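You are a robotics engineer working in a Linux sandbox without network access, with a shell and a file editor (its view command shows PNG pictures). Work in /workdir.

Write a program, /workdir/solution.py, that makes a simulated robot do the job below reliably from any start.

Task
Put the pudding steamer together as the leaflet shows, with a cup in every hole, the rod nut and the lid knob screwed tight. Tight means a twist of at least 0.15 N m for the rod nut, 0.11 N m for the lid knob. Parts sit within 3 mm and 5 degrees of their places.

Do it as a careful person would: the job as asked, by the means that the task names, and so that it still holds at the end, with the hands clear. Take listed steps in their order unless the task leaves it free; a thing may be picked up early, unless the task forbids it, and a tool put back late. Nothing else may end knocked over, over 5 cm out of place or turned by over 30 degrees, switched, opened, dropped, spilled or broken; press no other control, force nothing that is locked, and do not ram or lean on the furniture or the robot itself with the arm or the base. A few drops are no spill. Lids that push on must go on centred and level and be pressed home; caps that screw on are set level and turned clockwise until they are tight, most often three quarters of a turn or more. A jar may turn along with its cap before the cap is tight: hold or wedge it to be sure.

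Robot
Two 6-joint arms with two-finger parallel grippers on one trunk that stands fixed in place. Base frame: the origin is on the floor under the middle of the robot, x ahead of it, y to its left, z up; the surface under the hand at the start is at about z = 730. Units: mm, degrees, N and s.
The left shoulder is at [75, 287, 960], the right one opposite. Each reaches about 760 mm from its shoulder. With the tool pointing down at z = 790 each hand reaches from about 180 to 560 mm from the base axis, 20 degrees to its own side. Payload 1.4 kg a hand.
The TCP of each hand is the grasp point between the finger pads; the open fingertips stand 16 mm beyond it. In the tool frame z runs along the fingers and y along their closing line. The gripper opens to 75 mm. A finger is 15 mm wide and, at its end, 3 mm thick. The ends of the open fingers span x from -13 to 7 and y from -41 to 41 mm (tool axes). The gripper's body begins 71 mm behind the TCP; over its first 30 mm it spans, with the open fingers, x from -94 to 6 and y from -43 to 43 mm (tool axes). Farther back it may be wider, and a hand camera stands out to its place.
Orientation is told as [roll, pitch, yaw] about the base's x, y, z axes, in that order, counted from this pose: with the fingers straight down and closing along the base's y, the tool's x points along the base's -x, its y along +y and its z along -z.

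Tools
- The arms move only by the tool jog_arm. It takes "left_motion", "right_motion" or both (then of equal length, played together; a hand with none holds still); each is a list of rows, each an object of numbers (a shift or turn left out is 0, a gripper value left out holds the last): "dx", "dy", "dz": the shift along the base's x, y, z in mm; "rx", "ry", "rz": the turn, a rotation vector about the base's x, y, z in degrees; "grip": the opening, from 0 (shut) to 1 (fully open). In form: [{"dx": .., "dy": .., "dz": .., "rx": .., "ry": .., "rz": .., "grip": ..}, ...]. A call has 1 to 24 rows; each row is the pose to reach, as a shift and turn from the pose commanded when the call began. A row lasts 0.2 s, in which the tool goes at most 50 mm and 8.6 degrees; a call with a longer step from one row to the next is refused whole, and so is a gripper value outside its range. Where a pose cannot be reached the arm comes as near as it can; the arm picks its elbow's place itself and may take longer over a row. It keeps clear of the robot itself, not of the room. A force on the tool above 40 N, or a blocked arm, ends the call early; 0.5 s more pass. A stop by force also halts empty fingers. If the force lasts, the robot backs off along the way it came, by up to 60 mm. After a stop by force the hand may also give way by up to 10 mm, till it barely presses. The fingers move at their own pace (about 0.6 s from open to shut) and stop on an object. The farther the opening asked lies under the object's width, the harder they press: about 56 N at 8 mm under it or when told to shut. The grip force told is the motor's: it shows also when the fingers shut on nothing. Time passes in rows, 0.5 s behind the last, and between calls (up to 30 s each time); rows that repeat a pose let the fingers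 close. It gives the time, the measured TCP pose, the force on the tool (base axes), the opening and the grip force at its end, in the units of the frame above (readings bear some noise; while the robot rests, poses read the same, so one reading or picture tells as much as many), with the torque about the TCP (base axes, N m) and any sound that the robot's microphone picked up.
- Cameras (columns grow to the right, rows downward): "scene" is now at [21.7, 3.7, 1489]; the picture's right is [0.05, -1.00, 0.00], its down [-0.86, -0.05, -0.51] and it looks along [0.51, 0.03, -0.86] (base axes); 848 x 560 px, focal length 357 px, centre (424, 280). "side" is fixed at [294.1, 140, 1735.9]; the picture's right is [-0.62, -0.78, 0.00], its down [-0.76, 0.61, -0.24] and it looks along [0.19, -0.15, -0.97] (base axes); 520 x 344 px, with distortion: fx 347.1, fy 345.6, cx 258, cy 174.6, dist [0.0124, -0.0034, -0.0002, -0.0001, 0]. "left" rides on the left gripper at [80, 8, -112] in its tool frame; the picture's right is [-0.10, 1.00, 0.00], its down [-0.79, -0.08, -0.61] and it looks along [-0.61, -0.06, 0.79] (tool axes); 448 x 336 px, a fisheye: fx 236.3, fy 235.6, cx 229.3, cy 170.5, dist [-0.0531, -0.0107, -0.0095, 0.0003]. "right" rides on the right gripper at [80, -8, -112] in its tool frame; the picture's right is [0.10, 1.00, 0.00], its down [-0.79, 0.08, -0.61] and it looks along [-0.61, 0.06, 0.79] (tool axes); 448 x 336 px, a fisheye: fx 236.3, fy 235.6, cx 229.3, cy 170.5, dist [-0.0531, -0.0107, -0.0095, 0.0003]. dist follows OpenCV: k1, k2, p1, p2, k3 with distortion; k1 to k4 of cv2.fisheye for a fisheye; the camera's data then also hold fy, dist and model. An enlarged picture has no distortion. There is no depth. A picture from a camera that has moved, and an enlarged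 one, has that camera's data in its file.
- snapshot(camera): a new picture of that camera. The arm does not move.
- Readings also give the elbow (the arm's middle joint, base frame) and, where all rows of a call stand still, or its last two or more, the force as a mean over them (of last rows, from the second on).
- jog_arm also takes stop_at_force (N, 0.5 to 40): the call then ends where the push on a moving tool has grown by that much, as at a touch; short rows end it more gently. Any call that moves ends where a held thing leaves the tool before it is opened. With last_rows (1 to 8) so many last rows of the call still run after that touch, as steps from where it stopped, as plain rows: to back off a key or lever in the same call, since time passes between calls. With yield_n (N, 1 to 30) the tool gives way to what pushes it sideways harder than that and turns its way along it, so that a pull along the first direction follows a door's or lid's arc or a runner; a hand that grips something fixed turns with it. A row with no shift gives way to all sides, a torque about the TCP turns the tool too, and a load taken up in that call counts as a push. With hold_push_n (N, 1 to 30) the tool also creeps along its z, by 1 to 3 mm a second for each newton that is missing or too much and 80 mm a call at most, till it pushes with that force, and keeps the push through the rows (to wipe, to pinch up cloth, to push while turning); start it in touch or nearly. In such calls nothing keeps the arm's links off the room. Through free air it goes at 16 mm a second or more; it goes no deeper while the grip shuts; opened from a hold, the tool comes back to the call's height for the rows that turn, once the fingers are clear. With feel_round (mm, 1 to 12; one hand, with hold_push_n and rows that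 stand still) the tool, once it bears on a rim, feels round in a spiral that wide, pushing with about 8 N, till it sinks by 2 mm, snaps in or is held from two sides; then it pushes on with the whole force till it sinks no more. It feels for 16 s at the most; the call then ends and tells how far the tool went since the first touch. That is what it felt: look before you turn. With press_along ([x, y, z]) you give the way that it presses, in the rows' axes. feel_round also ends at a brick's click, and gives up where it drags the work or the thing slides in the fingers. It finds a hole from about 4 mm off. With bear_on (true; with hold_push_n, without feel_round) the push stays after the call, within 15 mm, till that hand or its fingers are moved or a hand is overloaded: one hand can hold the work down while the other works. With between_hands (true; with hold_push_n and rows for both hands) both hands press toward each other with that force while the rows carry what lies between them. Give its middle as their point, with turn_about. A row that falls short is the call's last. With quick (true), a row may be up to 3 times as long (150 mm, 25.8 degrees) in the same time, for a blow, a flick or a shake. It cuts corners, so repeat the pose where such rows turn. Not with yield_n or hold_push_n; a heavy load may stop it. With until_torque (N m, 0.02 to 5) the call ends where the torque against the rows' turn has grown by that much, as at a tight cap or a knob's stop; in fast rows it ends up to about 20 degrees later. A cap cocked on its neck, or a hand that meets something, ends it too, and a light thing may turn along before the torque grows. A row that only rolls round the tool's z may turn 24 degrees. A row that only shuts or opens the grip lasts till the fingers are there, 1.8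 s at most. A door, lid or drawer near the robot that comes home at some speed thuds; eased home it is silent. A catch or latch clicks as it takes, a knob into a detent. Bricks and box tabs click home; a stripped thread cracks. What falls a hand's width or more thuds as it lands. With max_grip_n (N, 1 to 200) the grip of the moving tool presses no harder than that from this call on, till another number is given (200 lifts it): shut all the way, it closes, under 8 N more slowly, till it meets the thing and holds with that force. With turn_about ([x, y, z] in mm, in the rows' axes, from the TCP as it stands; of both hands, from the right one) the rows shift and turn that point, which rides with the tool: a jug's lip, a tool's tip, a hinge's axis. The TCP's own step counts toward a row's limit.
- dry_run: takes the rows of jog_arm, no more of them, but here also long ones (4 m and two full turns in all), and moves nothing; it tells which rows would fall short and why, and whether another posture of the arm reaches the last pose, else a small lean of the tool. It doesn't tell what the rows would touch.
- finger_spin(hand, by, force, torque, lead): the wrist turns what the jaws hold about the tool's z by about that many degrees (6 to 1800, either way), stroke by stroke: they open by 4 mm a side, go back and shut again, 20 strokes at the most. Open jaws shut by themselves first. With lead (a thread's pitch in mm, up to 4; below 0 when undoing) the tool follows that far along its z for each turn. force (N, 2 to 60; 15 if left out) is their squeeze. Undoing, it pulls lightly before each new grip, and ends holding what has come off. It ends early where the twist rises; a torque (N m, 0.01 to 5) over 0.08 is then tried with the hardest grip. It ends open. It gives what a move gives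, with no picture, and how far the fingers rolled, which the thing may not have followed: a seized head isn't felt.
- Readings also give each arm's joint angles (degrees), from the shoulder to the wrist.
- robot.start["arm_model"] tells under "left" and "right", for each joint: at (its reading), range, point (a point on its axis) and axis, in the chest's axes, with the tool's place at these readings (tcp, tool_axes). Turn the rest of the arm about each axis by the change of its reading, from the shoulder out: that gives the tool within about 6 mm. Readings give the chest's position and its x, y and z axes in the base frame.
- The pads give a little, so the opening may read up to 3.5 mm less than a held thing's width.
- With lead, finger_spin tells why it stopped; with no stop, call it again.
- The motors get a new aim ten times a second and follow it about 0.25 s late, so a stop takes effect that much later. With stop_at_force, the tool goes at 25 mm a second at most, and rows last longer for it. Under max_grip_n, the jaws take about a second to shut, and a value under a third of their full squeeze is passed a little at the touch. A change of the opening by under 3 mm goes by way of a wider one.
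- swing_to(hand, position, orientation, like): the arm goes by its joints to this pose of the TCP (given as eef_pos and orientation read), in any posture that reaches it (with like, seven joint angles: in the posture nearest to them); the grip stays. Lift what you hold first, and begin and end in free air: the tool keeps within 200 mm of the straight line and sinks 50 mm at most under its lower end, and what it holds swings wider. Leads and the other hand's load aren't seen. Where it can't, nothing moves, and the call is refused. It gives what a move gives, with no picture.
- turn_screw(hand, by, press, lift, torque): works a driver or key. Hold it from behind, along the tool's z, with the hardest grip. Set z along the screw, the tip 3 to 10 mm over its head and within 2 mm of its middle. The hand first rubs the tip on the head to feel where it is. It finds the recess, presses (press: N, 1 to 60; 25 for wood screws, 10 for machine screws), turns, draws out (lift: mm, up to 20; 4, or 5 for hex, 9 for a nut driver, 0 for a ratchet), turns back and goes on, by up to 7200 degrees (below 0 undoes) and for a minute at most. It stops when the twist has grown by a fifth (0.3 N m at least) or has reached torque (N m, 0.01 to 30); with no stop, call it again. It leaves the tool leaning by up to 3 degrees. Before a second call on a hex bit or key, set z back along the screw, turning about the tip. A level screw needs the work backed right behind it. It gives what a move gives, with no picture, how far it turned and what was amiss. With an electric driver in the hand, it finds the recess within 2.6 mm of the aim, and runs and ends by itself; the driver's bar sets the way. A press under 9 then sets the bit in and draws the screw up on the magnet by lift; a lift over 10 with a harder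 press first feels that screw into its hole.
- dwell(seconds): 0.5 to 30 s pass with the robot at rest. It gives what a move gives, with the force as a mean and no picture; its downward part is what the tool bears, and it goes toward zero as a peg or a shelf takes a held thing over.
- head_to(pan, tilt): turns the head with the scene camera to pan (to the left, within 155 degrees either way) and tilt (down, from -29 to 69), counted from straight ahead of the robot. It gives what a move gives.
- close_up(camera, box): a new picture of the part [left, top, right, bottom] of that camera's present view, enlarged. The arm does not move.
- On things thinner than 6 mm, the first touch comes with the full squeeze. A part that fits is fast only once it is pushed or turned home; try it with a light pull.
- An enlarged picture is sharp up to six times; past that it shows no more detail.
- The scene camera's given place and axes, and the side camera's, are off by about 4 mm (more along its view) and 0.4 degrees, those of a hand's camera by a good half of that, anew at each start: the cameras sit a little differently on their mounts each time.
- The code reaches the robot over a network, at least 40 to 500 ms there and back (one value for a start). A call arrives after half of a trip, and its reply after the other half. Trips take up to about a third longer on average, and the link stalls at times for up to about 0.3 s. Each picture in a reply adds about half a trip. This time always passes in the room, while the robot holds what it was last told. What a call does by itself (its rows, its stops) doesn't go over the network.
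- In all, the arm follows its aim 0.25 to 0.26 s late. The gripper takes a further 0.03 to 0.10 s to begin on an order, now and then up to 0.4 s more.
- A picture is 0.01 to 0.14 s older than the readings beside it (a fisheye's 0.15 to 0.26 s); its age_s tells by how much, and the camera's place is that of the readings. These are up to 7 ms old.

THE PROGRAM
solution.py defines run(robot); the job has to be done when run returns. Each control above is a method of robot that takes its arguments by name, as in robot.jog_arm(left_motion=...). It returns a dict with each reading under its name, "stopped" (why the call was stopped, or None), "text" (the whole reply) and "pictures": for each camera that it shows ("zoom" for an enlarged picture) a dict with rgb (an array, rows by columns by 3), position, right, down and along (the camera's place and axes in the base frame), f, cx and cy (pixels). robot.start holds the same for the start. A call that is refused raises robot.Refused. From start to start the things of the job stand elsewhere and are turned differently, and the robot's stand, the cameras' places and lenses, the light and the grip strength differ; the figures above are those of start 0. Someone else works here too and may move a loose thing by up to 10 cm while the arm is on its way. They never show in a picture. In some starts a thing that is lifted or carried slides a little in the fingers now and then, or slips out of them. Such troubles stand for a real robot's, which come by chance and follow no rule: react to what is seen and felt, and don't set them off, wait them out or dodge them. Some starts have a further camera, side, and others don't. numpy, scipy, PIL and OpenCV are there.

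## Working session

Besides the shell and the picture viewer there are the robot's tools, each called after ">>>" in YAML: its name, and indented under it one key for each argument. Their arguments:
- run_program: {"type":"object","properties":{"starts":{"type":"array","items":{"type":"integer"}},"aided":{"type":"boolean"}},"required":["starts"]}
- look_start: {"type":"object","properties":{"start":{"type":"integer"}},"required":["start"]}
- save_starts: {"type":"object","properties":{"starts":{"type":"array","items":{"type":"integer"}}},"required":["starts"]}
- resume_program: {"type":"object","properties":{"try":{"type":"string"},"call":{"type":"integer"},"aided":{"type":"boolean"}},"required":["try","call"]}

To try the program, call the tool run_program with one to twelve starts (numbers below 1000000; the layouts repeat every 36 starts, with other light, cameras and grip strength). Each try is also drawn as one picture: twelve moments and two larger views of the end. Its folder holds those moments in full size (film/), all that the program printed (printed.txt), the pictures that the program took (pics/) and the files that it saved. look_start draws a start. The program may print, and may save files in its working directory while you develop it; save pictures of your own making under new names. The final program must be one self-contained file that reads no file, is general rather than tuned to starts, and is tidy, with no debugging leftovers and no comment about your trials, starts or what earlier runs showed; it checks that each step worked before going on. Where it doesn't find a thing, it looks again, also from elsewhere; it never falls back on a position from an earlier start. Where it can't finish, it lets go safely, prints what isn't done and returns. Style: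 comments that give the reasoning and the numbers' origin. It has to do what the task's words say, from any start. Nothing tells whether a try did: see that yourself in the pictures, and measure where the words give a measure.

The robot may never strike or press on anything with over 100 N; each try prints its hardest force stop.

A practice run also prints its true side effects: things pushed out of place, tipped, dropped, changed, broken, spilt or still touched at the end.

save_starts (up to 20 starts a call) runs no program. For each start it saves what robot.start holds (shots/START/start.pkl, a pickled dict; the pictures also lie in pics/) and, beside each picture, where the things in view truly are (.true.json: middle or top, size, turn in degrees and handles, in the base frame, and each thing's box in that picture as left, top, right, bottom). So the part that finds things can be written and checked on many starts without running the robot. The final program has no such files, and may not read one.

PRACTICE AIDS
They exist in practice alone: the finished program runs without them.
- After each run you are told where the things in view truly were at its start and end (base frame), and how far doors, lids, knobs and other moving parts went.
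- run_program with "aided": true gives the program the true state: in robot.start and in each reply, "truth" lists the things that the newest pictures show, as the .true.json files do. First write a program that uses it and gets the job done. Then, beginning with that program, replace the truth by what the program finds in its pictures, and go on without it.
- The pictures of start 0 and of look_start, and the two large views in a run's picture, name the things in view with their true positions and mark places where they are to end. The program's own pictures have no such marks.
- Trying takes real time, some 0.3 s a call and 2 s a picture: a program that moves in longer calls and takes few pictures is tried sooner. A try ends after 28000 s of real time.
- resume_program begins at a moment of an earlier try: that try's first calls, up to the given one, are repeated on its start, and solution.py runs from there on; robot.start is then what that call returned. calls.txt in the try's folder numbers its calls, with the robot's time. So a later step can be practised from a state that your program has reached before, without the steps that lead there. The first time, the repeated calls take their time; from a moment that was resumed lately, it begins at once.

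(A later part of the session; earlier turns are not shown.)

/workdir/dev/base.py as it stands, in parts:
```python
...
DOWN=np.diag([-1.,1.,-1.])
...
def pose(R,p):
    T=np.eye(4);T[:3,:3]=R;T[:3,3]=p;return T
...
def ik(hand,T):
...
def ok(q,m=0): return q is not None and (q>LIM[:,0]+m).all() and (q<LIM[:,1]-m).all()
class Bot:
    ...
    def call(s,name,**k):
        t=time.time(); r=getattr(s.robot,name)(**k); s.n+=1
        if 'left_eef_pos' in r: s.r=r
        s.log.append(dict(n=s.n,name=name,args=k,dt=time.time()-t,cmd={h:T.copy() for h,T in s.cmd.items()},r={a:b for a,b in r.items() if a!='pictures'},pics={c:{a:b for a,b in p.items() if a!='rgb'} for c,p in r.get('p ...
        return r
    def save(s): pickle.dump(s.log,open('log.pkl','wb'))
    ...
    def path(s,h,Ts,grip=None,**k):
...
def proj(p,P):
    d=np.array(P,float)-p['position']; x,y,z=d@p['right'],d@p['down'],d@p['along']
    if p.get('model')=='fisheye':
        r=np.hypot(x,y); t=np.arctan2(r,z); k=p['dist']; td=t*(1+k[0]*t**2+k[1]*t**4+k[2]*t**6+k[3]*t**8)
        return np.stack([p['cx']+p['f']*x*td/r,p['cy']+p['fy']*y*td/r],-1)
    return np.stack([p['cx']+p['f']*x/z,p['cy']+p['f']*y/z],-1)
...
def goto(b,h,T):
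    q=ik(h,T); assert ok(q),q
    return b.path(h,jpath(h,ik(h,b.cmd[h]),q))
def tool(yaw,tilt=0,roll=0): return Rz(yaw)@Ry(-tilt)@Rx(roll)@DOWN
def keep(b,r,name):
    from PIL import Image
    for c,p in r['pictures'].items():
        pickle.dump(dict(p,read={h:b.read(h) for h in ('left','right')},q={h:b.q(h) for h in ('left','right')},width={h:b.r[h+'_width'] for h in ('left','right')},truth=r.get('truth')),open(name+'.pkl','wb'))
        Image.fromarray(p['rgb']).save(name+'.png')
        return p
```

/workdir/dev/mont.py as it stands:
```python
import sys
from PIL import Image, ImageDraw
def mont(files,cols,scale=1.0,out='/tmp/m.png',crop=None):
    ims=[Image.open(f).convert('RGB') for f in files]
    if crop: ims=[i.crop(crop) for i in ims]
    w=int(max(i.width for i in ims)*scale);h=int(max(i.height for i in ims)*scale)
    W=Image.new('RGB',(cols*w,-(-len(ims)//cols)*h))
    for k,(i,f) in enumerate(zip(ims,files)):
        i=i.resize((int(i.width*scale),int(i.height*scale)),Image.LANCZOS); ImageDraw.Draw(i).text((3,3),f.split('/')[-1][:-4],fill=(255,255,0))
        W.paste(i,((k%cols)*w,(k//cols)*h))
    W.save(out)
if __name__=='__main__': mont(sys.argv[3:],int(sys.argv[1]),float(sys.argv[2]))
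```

>>> run_program:
  starts: [6]
  aided: true

```text
start 6: the program ran to its end; ended at 82 s after 79 calls; force stops 0; side effects: none; picture: runs/007_start6/film.png
truly, at the start (base frame, mm): steamer pan middle [590.0, -20.0, 765.0], turned -90.0 degrees; footed tier middle [423.0, -10.0, 788.0], turned -90.0 degrees; spacer tube middle [491.0, -286.0, 762.0], turned 110.0 degrees; flat tier middle [590.0, -242.0, 750.0], turned -90.0 degrees; pudding cup middle [348.0, 275.0, 758.0], turned 136.0 degrees; pudding cup middle [382.0, 182.0, 758.0], turned 90.0 degrees; pudding cup middle [382.0, 101.0, 758.0], turned 90.0 degrees; pudding cup middle [463.0, 263.0, 758.0], turned 90.0 degrees; pudding cup middle [463.0, 182.0, 758.0], turned 90.0 degrees; pudding cup middle [463.0, 101.0, 758.0], turned 90.0 degrees; domed lid middle [595.0, 202.0, 791.0], turned 90.0 degrees; rod nut middle [469.0, -150.0, 751.0], turned -100.0 degrees; lid knob middle [374.0, -167.0, 756.0], turned 168.0 degrees; steamer board middle [515.0, -20.0, 741.0], turned -90.0 degrees; green t-shirt middle [486.0, 440.0, 760.0], its own corners (two of the hem, then the upper outer ends) [[507.0, 485.0, 736.0], [472.0, 433.0, 761.0], [575.0, 529.0, 736.0], [403.0, 470.0, 735.0]], the middle of its top edge [583.0, 360.0, 737.0], 20% lying open; folded maroon t-shirt middle [535.0, -473.0, 761.0], turned -89.0 degrees
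truly, at the end (base frame, mm): steamer pan middle [590.0, -20.0, 765.0], turned -90.0 degrees; footed tier middle [423.0, -10.0, 788.0], turned -90.0 degrees; spacer tube middle [491.0, -286.0, 762.0], turned 110.0 degrees; flat tier middle [590.0, -242.0, 750.0], turned -90.0 degrees; pudding cup middle [348.0, 275.0, 758.0], turned 136.0 degrees; pudding cup middle [382.0, 182.0, 758.0], turned 90.0 degrees; pudding cup middle [382.0, 101.0, 758.0], turned 90.0 degrees; pudding cup middle [463.0, 263.0, 758.0], turned 90.0 degrees; pudding cup middle [463.0, 182.0, 758.0], turned 90.0 degrees; pudding cup middle [463.0, 101.0, 758.0], turned 90.0 degrees; domed lid middle [595.0, 202.0, 791.0], turned 90.0 degrees; rod nut middle [469.0, -150.0, 751.0], turned -100.0 degrees; lid knob middle [374.0, -167.0, 756.0], turned 168.0 degrees; green t-shirt middle [486.0, 440.0, 760.0], its own corners (two of the hem, then the upper outer ends) [[507.0, 485.0, 736.0], [472.0, 433.0, 761.0], [575.0, 529.0, 736.0], [403.0, 470.0, 735.0]], the middle of its top edge [583.0, 360.0, 737.0], 20% lying open; folded maroon t-shirt middle [535.0, -473.0, 761.0], turned -89.0 degrees; folded grey t-shirt middle [543.0, -468.0, 740.0], turned -91.0 degrees
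1 75.1 0.0
0.5 38.1 0.0
0.1 8.1 0.0
0 0.0 42.8
```

```bash
cd /workdir/runs/007_start6; python3 ../../dev/mont.py 4 1 {tubez,nutz,flatz0,panz,footz,footz0,knobz,lidz,lidz0,cupz,fing1z,fing0z}.png 2>&1 | tail -1; mv /tmp/m.png /tmp/m2.png;  python3 ../../dev/mont.py 3 .75 grip?.png 2>&1 | tail -1
```

```text
(no output)
```

View /tmp/m2.png

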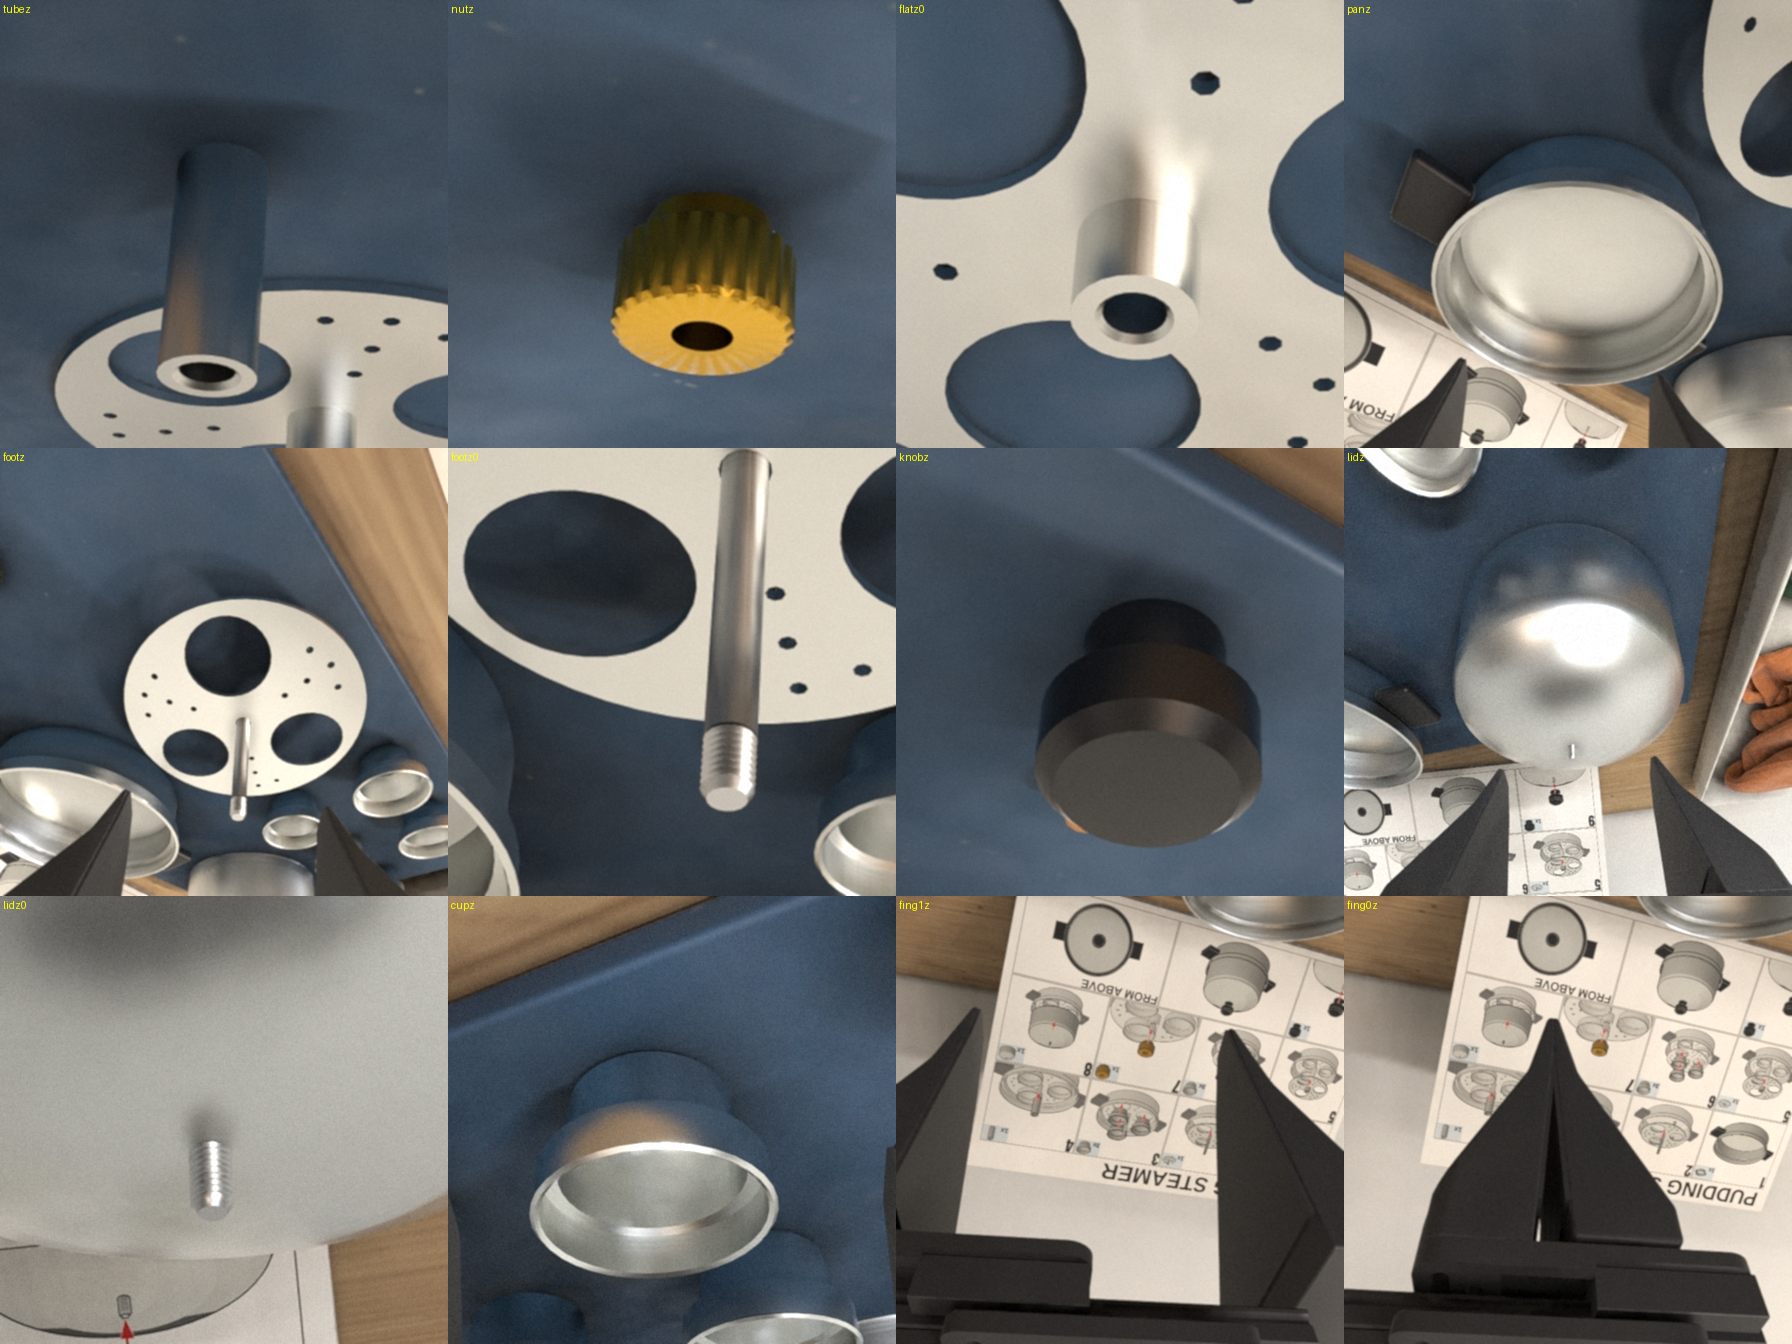

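View /tmp/m.png

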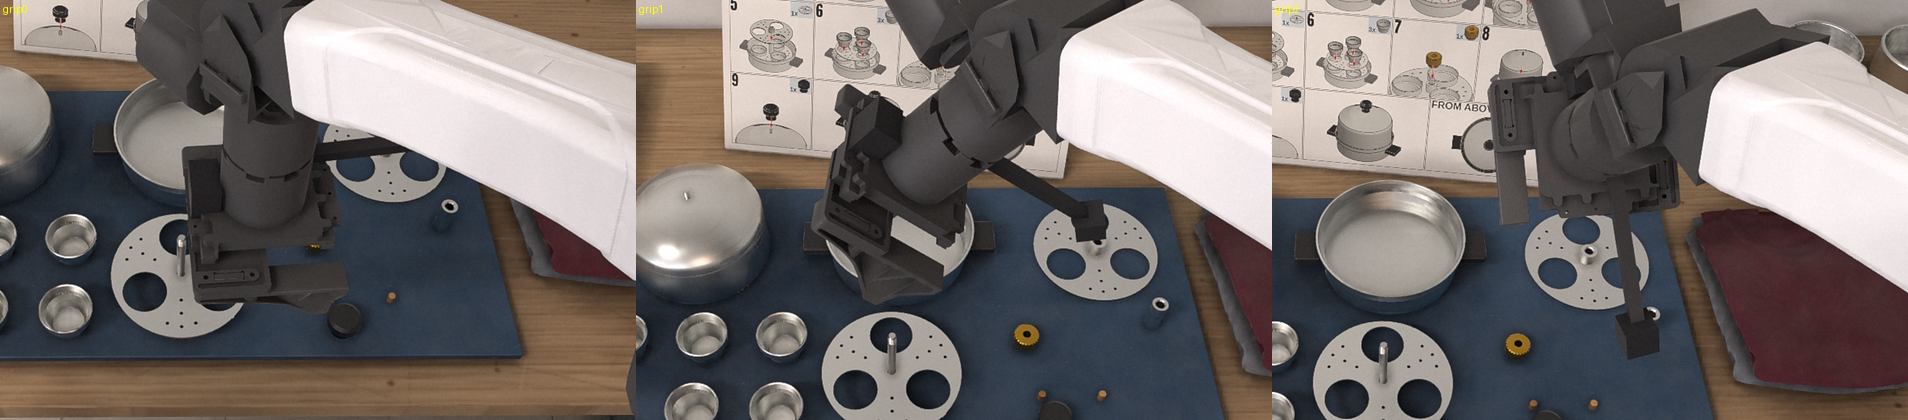

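```bash
cd /workdir; cat > solution.py <<'EOF'
import sys,os; sys.path.insert(0,'/workdir/dev')
from base import *
A=pose(tool(0,0),[330,-110,900]); A2=pose(tool(90,0),[330,-110,900])
B=pose(tool(-90,52),[330,30,930])
def run(robot):
    b=Bot(robot)
    park={h:pose(DOWN,[230,s*430,1000]) for h,s in (('left',1),('right',-1))}
    for h in park: goto(b,h,park[h])
    for h,s in (('left',1),('right',-1)):
        goto(b,h,pose(tool(0,60),[450,s*330,1100]))
        for g in (.6,.3,0,1):
            b.path(h,[b.cmd[h]],grip=g)
            keep(b,b.call('close_up',camera=h,box=[130,100,330,280]),f'f{h}{g}')
        keep(b,b.call('snapshot',camera=h),f'f{h}')
        goto(b,h,park[h])
    goto(b,'right',A); goto(b,'left',B)
    for i,(T,g) in enumerate(((A,1),(A,0),(A2,0),(A2,1))):
        goto(b,'right',T); b.path('right',[T],grip=g)
        p=keep(b,b.call('snapshot',camera='left'),f's{i}')
        for j,(w,c) in enumerate(((90,[-10,0,-70]),(45,[-15,0,-20]))):
            u,v=proj(p,T[:3,3]+T[:3,:3]@c)
            keep(b,b.call('close_up',camera='left',box=[int(u-w),int(v-w),int(u+w),int(v+w)]),f's{i}z{j}')
    b.save()
if __name__=='__main__' and len(sys.argv)>1:
    for h,T in (('right',A),('right',A2),('left',B),('left',pose(tool(0,60),[450,330,1100]))): print(ik(h,T),ok(ik(h,T)))
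EOF
python3 solution.py x
```

```text
[31.18 22.9  95.29 61.81 90.   31.18] True
[ 40.91  20.84  98.17  60.98  90.   -49.09] True
[ 31.58   4.76 121.02  20.39  47.83 -45.04] True
[ -6.39 -13.82 107.98  26.    84.47  -3.2 ] True
```

>>> run_program:
  starts: [6]

```text
start 6: the program ran to its end; ended at 49 s after 46 calls; force stops 0; side effects: none; picture: runs/008_start6/film.png
truly, at the start (base frame, mm): steamer pan middle [590.0, -20.0, 765.0], turned -90.0 degrees; footed tier middle [423.0, -10.0, 788.0], turned -90.0 degrees; spacer tube middle [491.0, -286.0, 762.0], turned 110.0 degrees; flat tier middle [590.0, -242.0, 750.0], turned -90.0 degrees; pudding cup middle [348.0, 275.0, 758.0], turned 136.0 degrees; pudding cup middle [382.0, 182.0, 758.0], turned 90.0 degrees; pudding cup middle [382.0, 101.0, 758.0], turned 90.0 degrees; pudding cup middle [463.0, 263.0, 758.0], turned 90.0 degrees; pudding cup middle [463.0, 182.0, 758.0], turned 90.0 degrees; pudding cup middle [463.0, 101.0, 758.0], turned 90.0 degrees; domed lid middle [595.0, 202.0, 791.0], turned 90.0 degrees; rod nut middle [469.0, -150.0, 751.0], turned -100.0 degrees; lid knob middle [374.0, -167.0, 756.0], turned 168.0 degrees; steamer board middle [515.0, -20.0, 741.0], turned -90.0 degrees; green t-shirt middle [486.0, 440.0, 760.0], its own corners (two of the hem, then the upper outer ends) [[507.0, 485.0, 736.0], [472.0, 433.0, 761.0], [575.0, 529.0, 736.0], [403.0, 470.0, 735.0]], the middle of its top edge [583.0, 360.0, 737.0], 20% lying open; folded maroon t-shirt middle [535.0, -473.0, 761.0], turned -89.0 degrees
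truly, at the end (base frame, mm): steamer pan middle [590.0, -20.0, 765.0], turned -90.0 degrees; footed tier middle [423.0, -10.0, 788.0], turned -90.0 degrees; spacer tube middle [491.0, -286.0, 762.0], turned 110.0 degrees; flat tier middle [590.0, -242.0, 750.0], turned -90.0 degrees; pudding cup middle [348.0, 275.0, 758.0], turned 136.0 degrees; pudding cup middle [382.0, 182.0, 758.0], turned 90.0 degrees; pudding cup middle [382.0, 101.0, 758.0], turned 90.0 degrees; pudding cup middle [463.0, 263.0, 758.0], turned 90.0 degrees; pudding cup middle [463.0, 182.0, 758.0], turned 90.0 degrees; pudding cup middle [463.0, 101.0, 758.0], turned 90.0 degrees; domed lid middle [595.0, 202.0, 791.0], turned 90.0 degrees; rod nut middle [469.0, -150.0, 751.0], turned -100.0 degrees; lid knob middle [374.0, -167.0, 756.0], turned 168.0 degrees; steamer board middle [515.0, -20.0, 741.0], turned -90.0 degrees; folded maroon t-shirt middle [535.0, -473.0, 761.0], turned -89.0 degrees; folded grey t-shirt middle [543.0, -468.0, 740.0], turned -91.0 degrees
```

```bash
cd /workdir/runs/008_start6; rm -f /tmp/m*.png; python3 ../../dev/mont.py 4 1 s?z0.png s?z1.png  2>&1 | tail -1
```

```text
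(no output)
```

View /tmp/m.png

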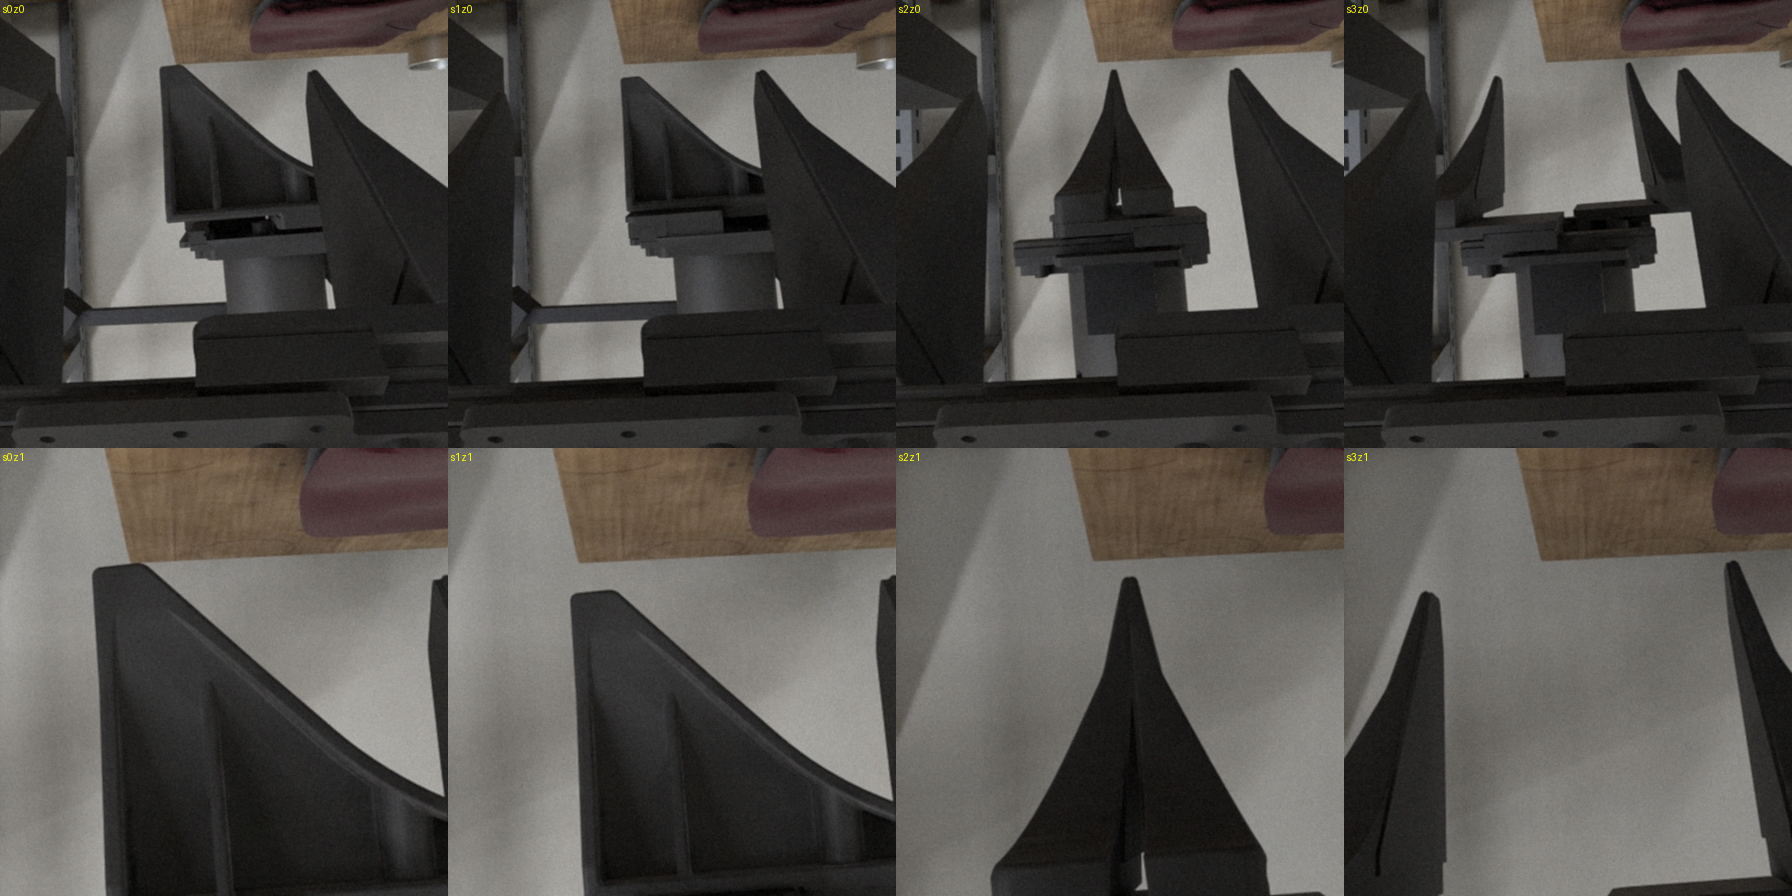

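```bash
cd /workdir; ls; ls dev runs; cat dev/base.py
```

```text
dev
pics
runs
shots
solution.py
start0
dev:
__pycache__
ba.py
base.py
err0.py
err1.py
err2.py
err3.py
fit0.py
fit1.py
geo1.py
kin.py
mont.py

runs:
002_start0
003_start0
004_start0
004_start6
005_start6
006_start6
007_start6
008_start6
import numpy as np, pickle, time
from scipy.spatial.transform import Rotation as Rot
np.set_printoptions(precision=2,suppress=True,linewidth=160)
DOWN=np.diag([-1.,1.,-1.])
def rotvec(v): return Rot.from_rotvec(np.radians(v)).as_matrix()
def logrot(R): return np.degrees(Rot.from_matrix(R).as_rotvec())
def rpy(o): return Rot.from_euler('xyz',o,degrees=True).as_matrix()@DOWN
def Rx(a): return rotvec([a,0,0])
def Ry(a): return rotvec([0,a,0])
def Rz(a): return rotvec([0,0,a])
def pose(R,p):
    T=np.eye(4);T[:3,:3]=R;T[:3,3]=p;return T
LIM=np.array([[-148,173],[-88,118],[2,175],[-88,88],[2,178],[-118,118.]])
def fk(hand,q):
    s=1 if hand=='left' else -1
    Z=Rz(-s*q[0]); p=q[1]+q[2]+q[3]-180
    W=np.array([60,300*s,960.])+Z@(np.array([20,0,0])+Ry(q[1])@[0,0,264]+Ry(q[1]+q[2]-90)@[245,0,60]+Ry(p)@[0,0,-74])
    R=Z@Ry(p)@Rx(s*(q[4]-90))@Rz(s*q[5])@DOWN
    return pose(R,W+R@[44,0,166.35])
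def ik(hand,T):
    s=1 if hand=='left' else -1
    R=T[:3,:3]; W=T[:3,3]-R@[44,0,166.35]-[60,300*s,960.]
    psi=np.degrees(np.arctan2(W[1],W[0])); M=Rz(-psi)@R@DOWN
    p=np.degrees(np.arctan2(M[0,2],M[2,2])); b=np.degrees(np.arcsin(-M[1,2])); c=np.degrees(np.arctan2(M[1,0],M[1,1]))
    J=np.array([np.hypot(W[0],W[1])-20,0,W[2]])-Ry(p)@[0,0,-74]
    L1,L2=264,np.hypot(245,60); d=np.hypot(J[0],J[2]); cc=(d*d-L1*L1-L2*L2)/(2*L1*L2)
    if abs(cc)>1: return None
    e=np.arccos(cc); q2=np.degrees(np.arctan2(J[0],J[2])-np.arctan2(L2*np.sin(e),L1+L2*np.cos(e)))
    q3=np.degrees(e)+90-np.degrees(np.arctan2(245,60))
    return np.array([-s*psi,q2,q3,p+180-q2-q3,90+s*b,s*c])
def ok(q,m=0): return q is not None and (q>LIM[:,0]+m).all() and (q<LIM[:,1]-m).all()
class Bot:
    def __init__(s,robot):
        s.robot=robot; s.r=robot.start; s.log=[]; s.n=0
        s.cmd={h:s.read(h) for h in ('left','right')}
    def call(s,name,**k):
        t=time.time(); r=getattr(s.robot,name)(**k); s.n+=1
        if 'left_eef_pos' in r: s.r=r
        s.log.append(dict(n=s.n,name=name,args=k,dt=time.time()-t,cmd={h:T.copy() for h,T in s.cmd.items()},r={a:b for a,b in r.items() if a!='pictures'},pics={c:{a:b for a,b in p.items() if a!='rgb'} for c,p in r.get('pictures',{}).items()}))
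        return r
    def save(s): pickle.dump(s.log,open('log.pkl','wb'))
    def read(s,h): return pose(rpy(s.r[h+'_orientation']),s.r[h+'_eef_pos'])
    def q(s,h): return np.array(s.r[h+'_joint angles'])[[0,1,3,4,5,6]]
    def path(s,h,Ts,grip=None,**k):
        while Ts:
            ch,Ts=Ts[:20],Ts[20:]; C=s.cmd[h]; rows=[]
            for T in ch:
                d=T[:3,3]-C[:3,3]; w=logrot(T[:3,:3]@C[:3,:3].T)
                row=dict(zip(('dx','dy','dz','rx','ry','rz'),map(float,np.r_[d,w])))
                if grip is not None: row['grip']=grip
                rows.append(row)
            s.cmd[h]=ch[-1]
            r=s.call('jog_arm',**{h+'_motion':rows},**k)
            if r['stopped']: print('STOP',r['stopped']); s.cmd[h]=s.read(h); break
        return r
    def line(s,h,T,step=35,astep=7,**k):
        C=s.cmd[h]; w=logrot(T[:3,:3]@C[:3,:3].T); d=T[:3,3]-C[:3,3]
        n=int(max(np.linalg.norm(d)/step,np.linalg.norm(w)/astep))+1
        return s.path(h,[pose(rotvec(w*i/n)@C[:3,:3],C[:3,3]+d*i/n) for i in range(1,n+1)],**k)
    def err(s,h,T=None):
        T=s.cmd[h] if T is None else T; M=s.read(h)
        return np.r_[M[:3,3]-T[:3,3],logrot(M[:3,:3]@T[:3,:3].T)]
def proj(p,P):
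    d=np.array(P,float)-p['position']; x,y,z=d@p['right'],d@p['down'],d@p['along']
    if p.get('model')=='fisheye':
        r=np.hypot(x,y); t=np.arctan2(r,z); k=p['dist']; td=t*(1+k[0]*t**2+k[1]*t**4+k[2]*t**6+k[3]*t**8)
        return np.stack([p['cx']+p['f']*x*td/r,p['cy']+p['fy']*y*td/r],-1)
    return np.stack([p['cx']+p['f']*x/z,p['cy']+p['f']*y/z],-1)
def jpath(h,q0,q1,step=40,astep=7.5):
    n=1
    while True:
        Ts=[fk(h,q0+(q1-q0)*i/n) for i in range(n+1)]
        if all(np.linalg.norm(a[:3,3]-b[:3,3])<step and np.linalg.norm(logrot(a[:3,:3]@b[:3,:3].T))<astep for a,b in zip(Ts,Ts[1:])): return Ts[1:]
        n+=1
def goto(b,h,T):
    q=ik(h,T); assert ok(q),q
    return b.path(h,jpath(h,ik(h,b.cmd[h]),q))
def tool(yaw,tilt=0,roll=0): return Rz(yaw)@Ry(-tilt)@Rx(roll)@DOWN
def keep(b,r,name):
    from PIL import Image
    for c,p in r['pictures'].items():
        pickle.dump(dict(p,read={h:b.read(h) for h in ('left','right')},q={h:b.q(h) for h in ('left','right')},width={h:b.r[h+'_width'] for h in ('left','right')},truth=r.get('truth')),open(name+'.pkl','wb'))
        Image.fromarray(p['rgb']).save(name+'.png')
        return p
```

```bash
cd /workdir; cat dev/fit0.py; cat dev/err0.py; cat dev/mont.py
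```

```text
from base import *
import cv2
from scipy.ndimage import map_coordinates
def camT(p):
    U,_,Vt=np.linalg.svd(np.array([p['right'],p['down'],p['along']]).T); return pose(U@Vt,p['position'])
def pj(p,C):
    x,y,z=C[...,0],C[...,1],C[...,2]
    if p.get('model')=='fisheye':
        r=np.hypot(x,y)+1e-9; t=np.arctan2(r,z); k=p['dist']; td=t*(1+k[0]*t**2+k[1]*t**4+k[2]*t**6+k[3]*t**8)
        td=np.where(t>1.15,9,td)
        return np.stack([p['cx']+p['f']*x*td/r,p['cy']+p['fy']*y*td/r],-1)
    z=np.maximum(z,1)
    return np.stack([p['cx']+p['f']*x/z,p['cy']+p['f']*y/z],-1)
def circle(c,r,n,sign):
    a=np.arange(n)*2*np.pi/n; e=np.stack([np.cos(a),np.sin(a),0*a],1)
    return np.concatenate([np.array(c)+r*e,np.stack([-e[:,1],e[:,0],0*a],1),sign*e],1)
def tier(z,small=True):
    out=[circle([0,0,z],69,90,-1)]
    for k in range(3):
        a=np.radians(120*k); out.append(circle([41*np.cos(a),41*np.sin(a),z],22,30,1))
        if small:
          for r,d in ((30,60),(44,60),(58,60),(56,46),(56,74)):
            b=a+np.radians(d); out.append(circle([r*np.cos(b),r*np.sin(b),z],2,6,1))
    return np.concatenate(out)
def move(T,E): return np.concatenate([E[:,:3]@T[:3,:3].T+T[:3,3],E[:,3:6]@T[:3,:3].T,E[:,6:9]@T[:3,:3].T],1)
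def rectangle(a,b,z):
    out=[]
    for (P,Q,n) in (([-a,-b],[a,-b],[0,-1]),([-a,b],[a,b],[0,1]),([-a,-b],[-a,b],[-1,0]),([a,-b],[a,b],[1,0])):
        P,Q=np.array(P,float),np.array(Q,float); L=np.linalg.norm(Q-P)
        for t in np.linspace(.03,.97,int(L/10)): out.append(np.r_[P+t*(Q-P),z,(Q-P)/L,0,n,0])
    return np.array(out)
def normals(p,E):
    uv=pj(p,E[:,:3]); t=pj(p,E[:,:3]+.1*E[:,3:6])-uv; b=pj(p,E[:,:3]+.1*E[:,6:9])-uv
    n=np.stack([-t[:,1],t[:,0]],1); n/=np.linalg.norm(n,axis=1)[:,None]+1e-12; n*=np.sign((n*b).sum(1))[:,None]
    return uv,n
def samp(im,uv): return cv2.remap(im,uv[...,0].astype(np.float32),uv[...,1].astype(np.float32),cv2.INTER_LINEAR,borderMode=cv2.BORDER_CONSTANT)
def grads(p,s):
    g=cv2.GaussianBlur(p['rgb'][...,0].astype(np.float32),(0,0),s); return np.dstack([cv2.Scharr(g,cv2.CV_32F,1,0),cv2.Scharr(g,cv2.CV_32F,0,1)])/32
def coarse(p,E,T,span=7):
    G=grads(p,2.0); G=G/(np.linalg.norm(G,axis=2,keepdims=True)+4); Ec=move(np.linalg.inv(T),E); uv,n=normals(p,Ec)
    g=np.arange(-span,span+.1,1.); W=np.array(np.meshgrid(g,g,g)).reshape(3,-1).T; Rs=Rot.from_rotvec(np.radians(W)).as_matrix()
    piv=np.array([0,0,100.])
    sc=(samp(G,pj(p,np.einsum('kij,nj->kni',Rs,Ec[:,:3]-piv)+piv))*n).sum((1,2)); R=Rs[sc.argmax()]
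    return T@np.linalg.inv(pose(R,piv-R@piv))
def refine(p,E,T,ws=(8,6,4,3,2,2,1.5,1.5)):
    G=grads(p,.8); H,Wd=G.shape[:2]
    for w in ws:
        Ec=move(np.linalg.inv(T),E); uv,n=normals(p,Ec)
        ins=(uv[:,0]>3)&(uv[:,0]<Wd-4)&(uv[:,1]>3)&(uv[:,1]<H-4); Ec,uv,n=Ec[ins],uv[ins],n[ins]
        s=np.arange(-w,w+.01,.25); g=(samp(G,uv[:,None]+s[None,:,None]*n[:,None])*n[:,None]).sum(2)
        k=g.argmax(1); good=(k>0)&(k<len(s)-1)&(g.max(1)>6); k=np.clip(k,1,len(s)-2); i=np.arange(len(k))
        a,b,c=g[i,k-1],g[i,k],g[i,k+1]; d=s[k]+.25*.5*(a-c)/(a-2*b+c-1e-9)
        J=[]
        for j in range(6):
            e=np.zeros(6);e[j]=.01; J.append(((pj(p,Ec[:,:3]@rotvec(e[3:]).T+e[:3])-uv)*n).sum(1)/.01)
        J=np.array(J).T; x=np.zeros(6)
        for it in range(5):
            r=d-J@x; sc=max(.3,w/2/(1+it*.5)); wt=good/(1+(r/sc)**2)**2
            A=J.T@(J*wt[:,None])+np.eye(6)*1e-3; x=np.linalg.solve(A,J.T@(wt*np.where(good,d,0)))
        T=T@np.linalg.inv(pose(rotvec(x[3:]),x[:3]))
    r=d-J@x; inl=good&(abs(r)<.8)
    return T,inl.sum(),len(r),np.sqrt(np.mean(r[inl]**2)),np.linalg.inv(A)*.3**2
def scene_edges(truth,zf=25):
    out=[]
    for t in truth:
        if 'yaw' not in t: continue
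        T=pose(Rz(t['yaw']),[t['centre'][0],t['centre'][1],742]); n=t['name']
        if n=='footed tier': out.append(move(T@pose(Rz(90),[0,0,0]),tier(zf,False)))
        if n=='flat tier': out.append(move(T@pose(Rz(90),[0,0,0]),tier(2,False)))
        if n=='steamer board': out.append(move(T,rectangle(320,170,0)))
        if n=='steamer pan': out.append(move(T,circle([0,0,46],81,60,-1)))
        if n=='pudding cup': out.append(move(T,circle([0,0,32],24.5,20,-1)))
    return np.concatenate(out)
def draw(p,E,T,sc=2):
    im=cv2.resize(p['rgb'],None,fx=sc,fy=sc,interpolation=cv2.INTER_CUBIC)
    for u,v in pj(p,move(np.linalg.inv(T),E)[:,:3]):
        if abs(u)<5000 and abs(v)<5000: cv2.circle(im,(int((u+.5)*sc*16-8),int((v+.5)*sc*16-8)),12,(255,0,0),-1,cv2.LINE_AA,4)
    return im
if __name__=='__main__':
    import sys
    from PIL import Image
    for run in sys.argv[1:]:
        D=f'../runs/{run}/'; truth=pickle.load(open(D+'scene.pkl','rb'))['truth']+[dict(name='steamer board',centre=[515,-20,741],yaw=-90)]; E=scene_edges(truth); res={}; ims=[]
        for h in ('left','right'):
            for n in range(36):
                p=pickle.load(open(D+f'{h}{n:02d}.pkl','rb')); T0=camT(p)
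                T,ni,na,rms,C=refine(p,E,coarse(p,E,T0))
                Tt=T@np.linalg.inv(T0)@p['read'][h]; R=p['read'][h]
                res[h,n]=dict(T=Tt,read=R,q=p['q'][h],ni=ni,C=C,cam=T,cam0=T0)
                if 0: print(h,n,ni,na,'%.2f'%rms,p['q'][h].round(),Tt[:3,3]-R[:3,3],logrot(Tt[:3,:3]@R[:3,:3].T),logrot(R[:3,:3].T@Tt[:3,:3]))
                if n in (0,3): ims.append(draw(p,E,T))
        pickle.dump(res,open(D+'res.pkl','wb'))
    Image.fromarray(np.vstack([np.hstack(ims[:2]),np.hstack(ims[2:])])).save('/tmp/m.png')
from base import *
from scipy.optimize import least_squares
def levers(h,q):
    # horizontal lever arms of the hand about J2,J3,J4 and about J5, J6
    s=1 if h=='left' else -1; p=q[1]+q[2]+q[3]-180
    T=fk(h,q); Z=Rz(-s*q[0]); B=np.array([60,300*s,960.])
    P2=B+Z@[20,0,0]; P3=P2+Z@Ry(q[1])@[0,0,264]; P4=P3+Z@Ry(q[1]+q[2]-90)@[245,0,60]; W=P4+Z@Ry(p)@[0,0,-74]
    G=W+T[:3,:3]@[5,0,70]; ay=Z@[0,1,0]; g=np.array([0,0,-1.])
    m=[(1.0,(P2+P3)/2,1),(0.9,(P3+P4)/2,2),(.45,(P4+W)/2,3),(1.0,G,5)]
    ax=[None,(P2,ay),(P3,ay),(P4,ay),(W,s*Z@Ry(p)@[1,0,0]),(W,-s*T[:3,2])]
    t=np.zeros(6)
    for j in range(1,6):
        for mm,c,k in m:
            if k>=j: t[j]+=mm*9.81e-3*np.cross(c-ax[j][0],g)@ax[j][1]
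    return t
def model(h,q,x,use):
    dq=np.zeros(6);k=0
    B=np.eye(4);Tl=np.eye(4)
    if 'off' in use: dq+=x[k:k+6];k+=6
    if 'grav' in use: dq[1:]+=x[k:k+5]*levers(h,q)[1:];k+=5
    if 'play' in use: dq[1:]+=x[k:k+5]*np.tanh(levers(h,q)[1:]/.05);k+=5
    if 'gain' in use: dq+=x[k:k+6]*(q-[25,25,90,50,90,0])/57;k+=6
    if 'toolp' in use: Tl[:3,3]=x[k:k+3];k+=3
    if 'toolr' in use: Tl[:3,:3]=rotvec(x[k:k+3]);k+=3
    if 'base' in use:
        c=np.array([450,0,850]);R=rotvec(x[k+3:k+6]);B=pose(R,c-R@c+x[k:k+3]);k+=6
    return B@fk(h,q+dq)@Tl,k
if __name__=='__main__':
  for run in ('004_start6','004_start0'):
    res=pickle.load(open(f'../runs/{run}/res.pkl','rb'))
    for h in ('left','right'):
        D=[v for (hh,n),v in res.items() if hh==h and v['ni']>200]
        for use in (['off','toolp'],['off','toolp','toolr'],['off','toolp','toolr','base'],['off','grav','toolp','toolr'],['off','grav','toolp','toolr','base'],['off','grav','gain','toolp','toolr','base']):
            n=model(h,D[0]['q'],np.zeros(50),use)[1]
            def f(x):
                out=[]
                for d in D:
                    T=model(h,ik(h,d['read']),x,use)[0]; out.append(np.r_[T[:3,3]-d['T'][:3,3],3*logrot(T[:3,:3]@d['T'][:3,:3].T)])
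                return np.r_[np.ravel(out),x*.05]
            s=least_squares(f,np.zeros(n),loss='soft_l1'); r=s.fun[:-n].reshape(-1,6)/[1,1,1,3,3,3]
            print(run,h,len(D),'+'.join(use),np.median(abs(r),0)*1.48,'\n     ',s.x.round(1))
import sys
from PIL import Image, ImageDraw
def mont(files,cols,scale=1.0,out='/tmp/m.png',crop=None):
    ims=[Image.open(f).convert('RGB') for f in files]
    if crop: ims=[i.crop(crop) for i in ims]
    w=int(max(i.width for i in ims)*scale);h=int(max(i.height for i in ims)*scale)
    W=Image.new('RGB',(cols*w,-(-len(ims)//cols)*h))
    for k,(i,f) in enumerate(zip(ims,files)):
        i=i.resize((int(i.width*scale),int(i.height*scale)),Image.LANCZOS); ImageDraw.Draw(i).text((3,3),f.split('/')[-1][:-4],fill=(255,255,0))
        W.paste(i,((k%cols)*w,(k//cols)*h))
    W.save(out)
if __name__=='__main__': mont(sys.argv[3:],int(sys.argv[1]),float(sys.argv[2]))
```

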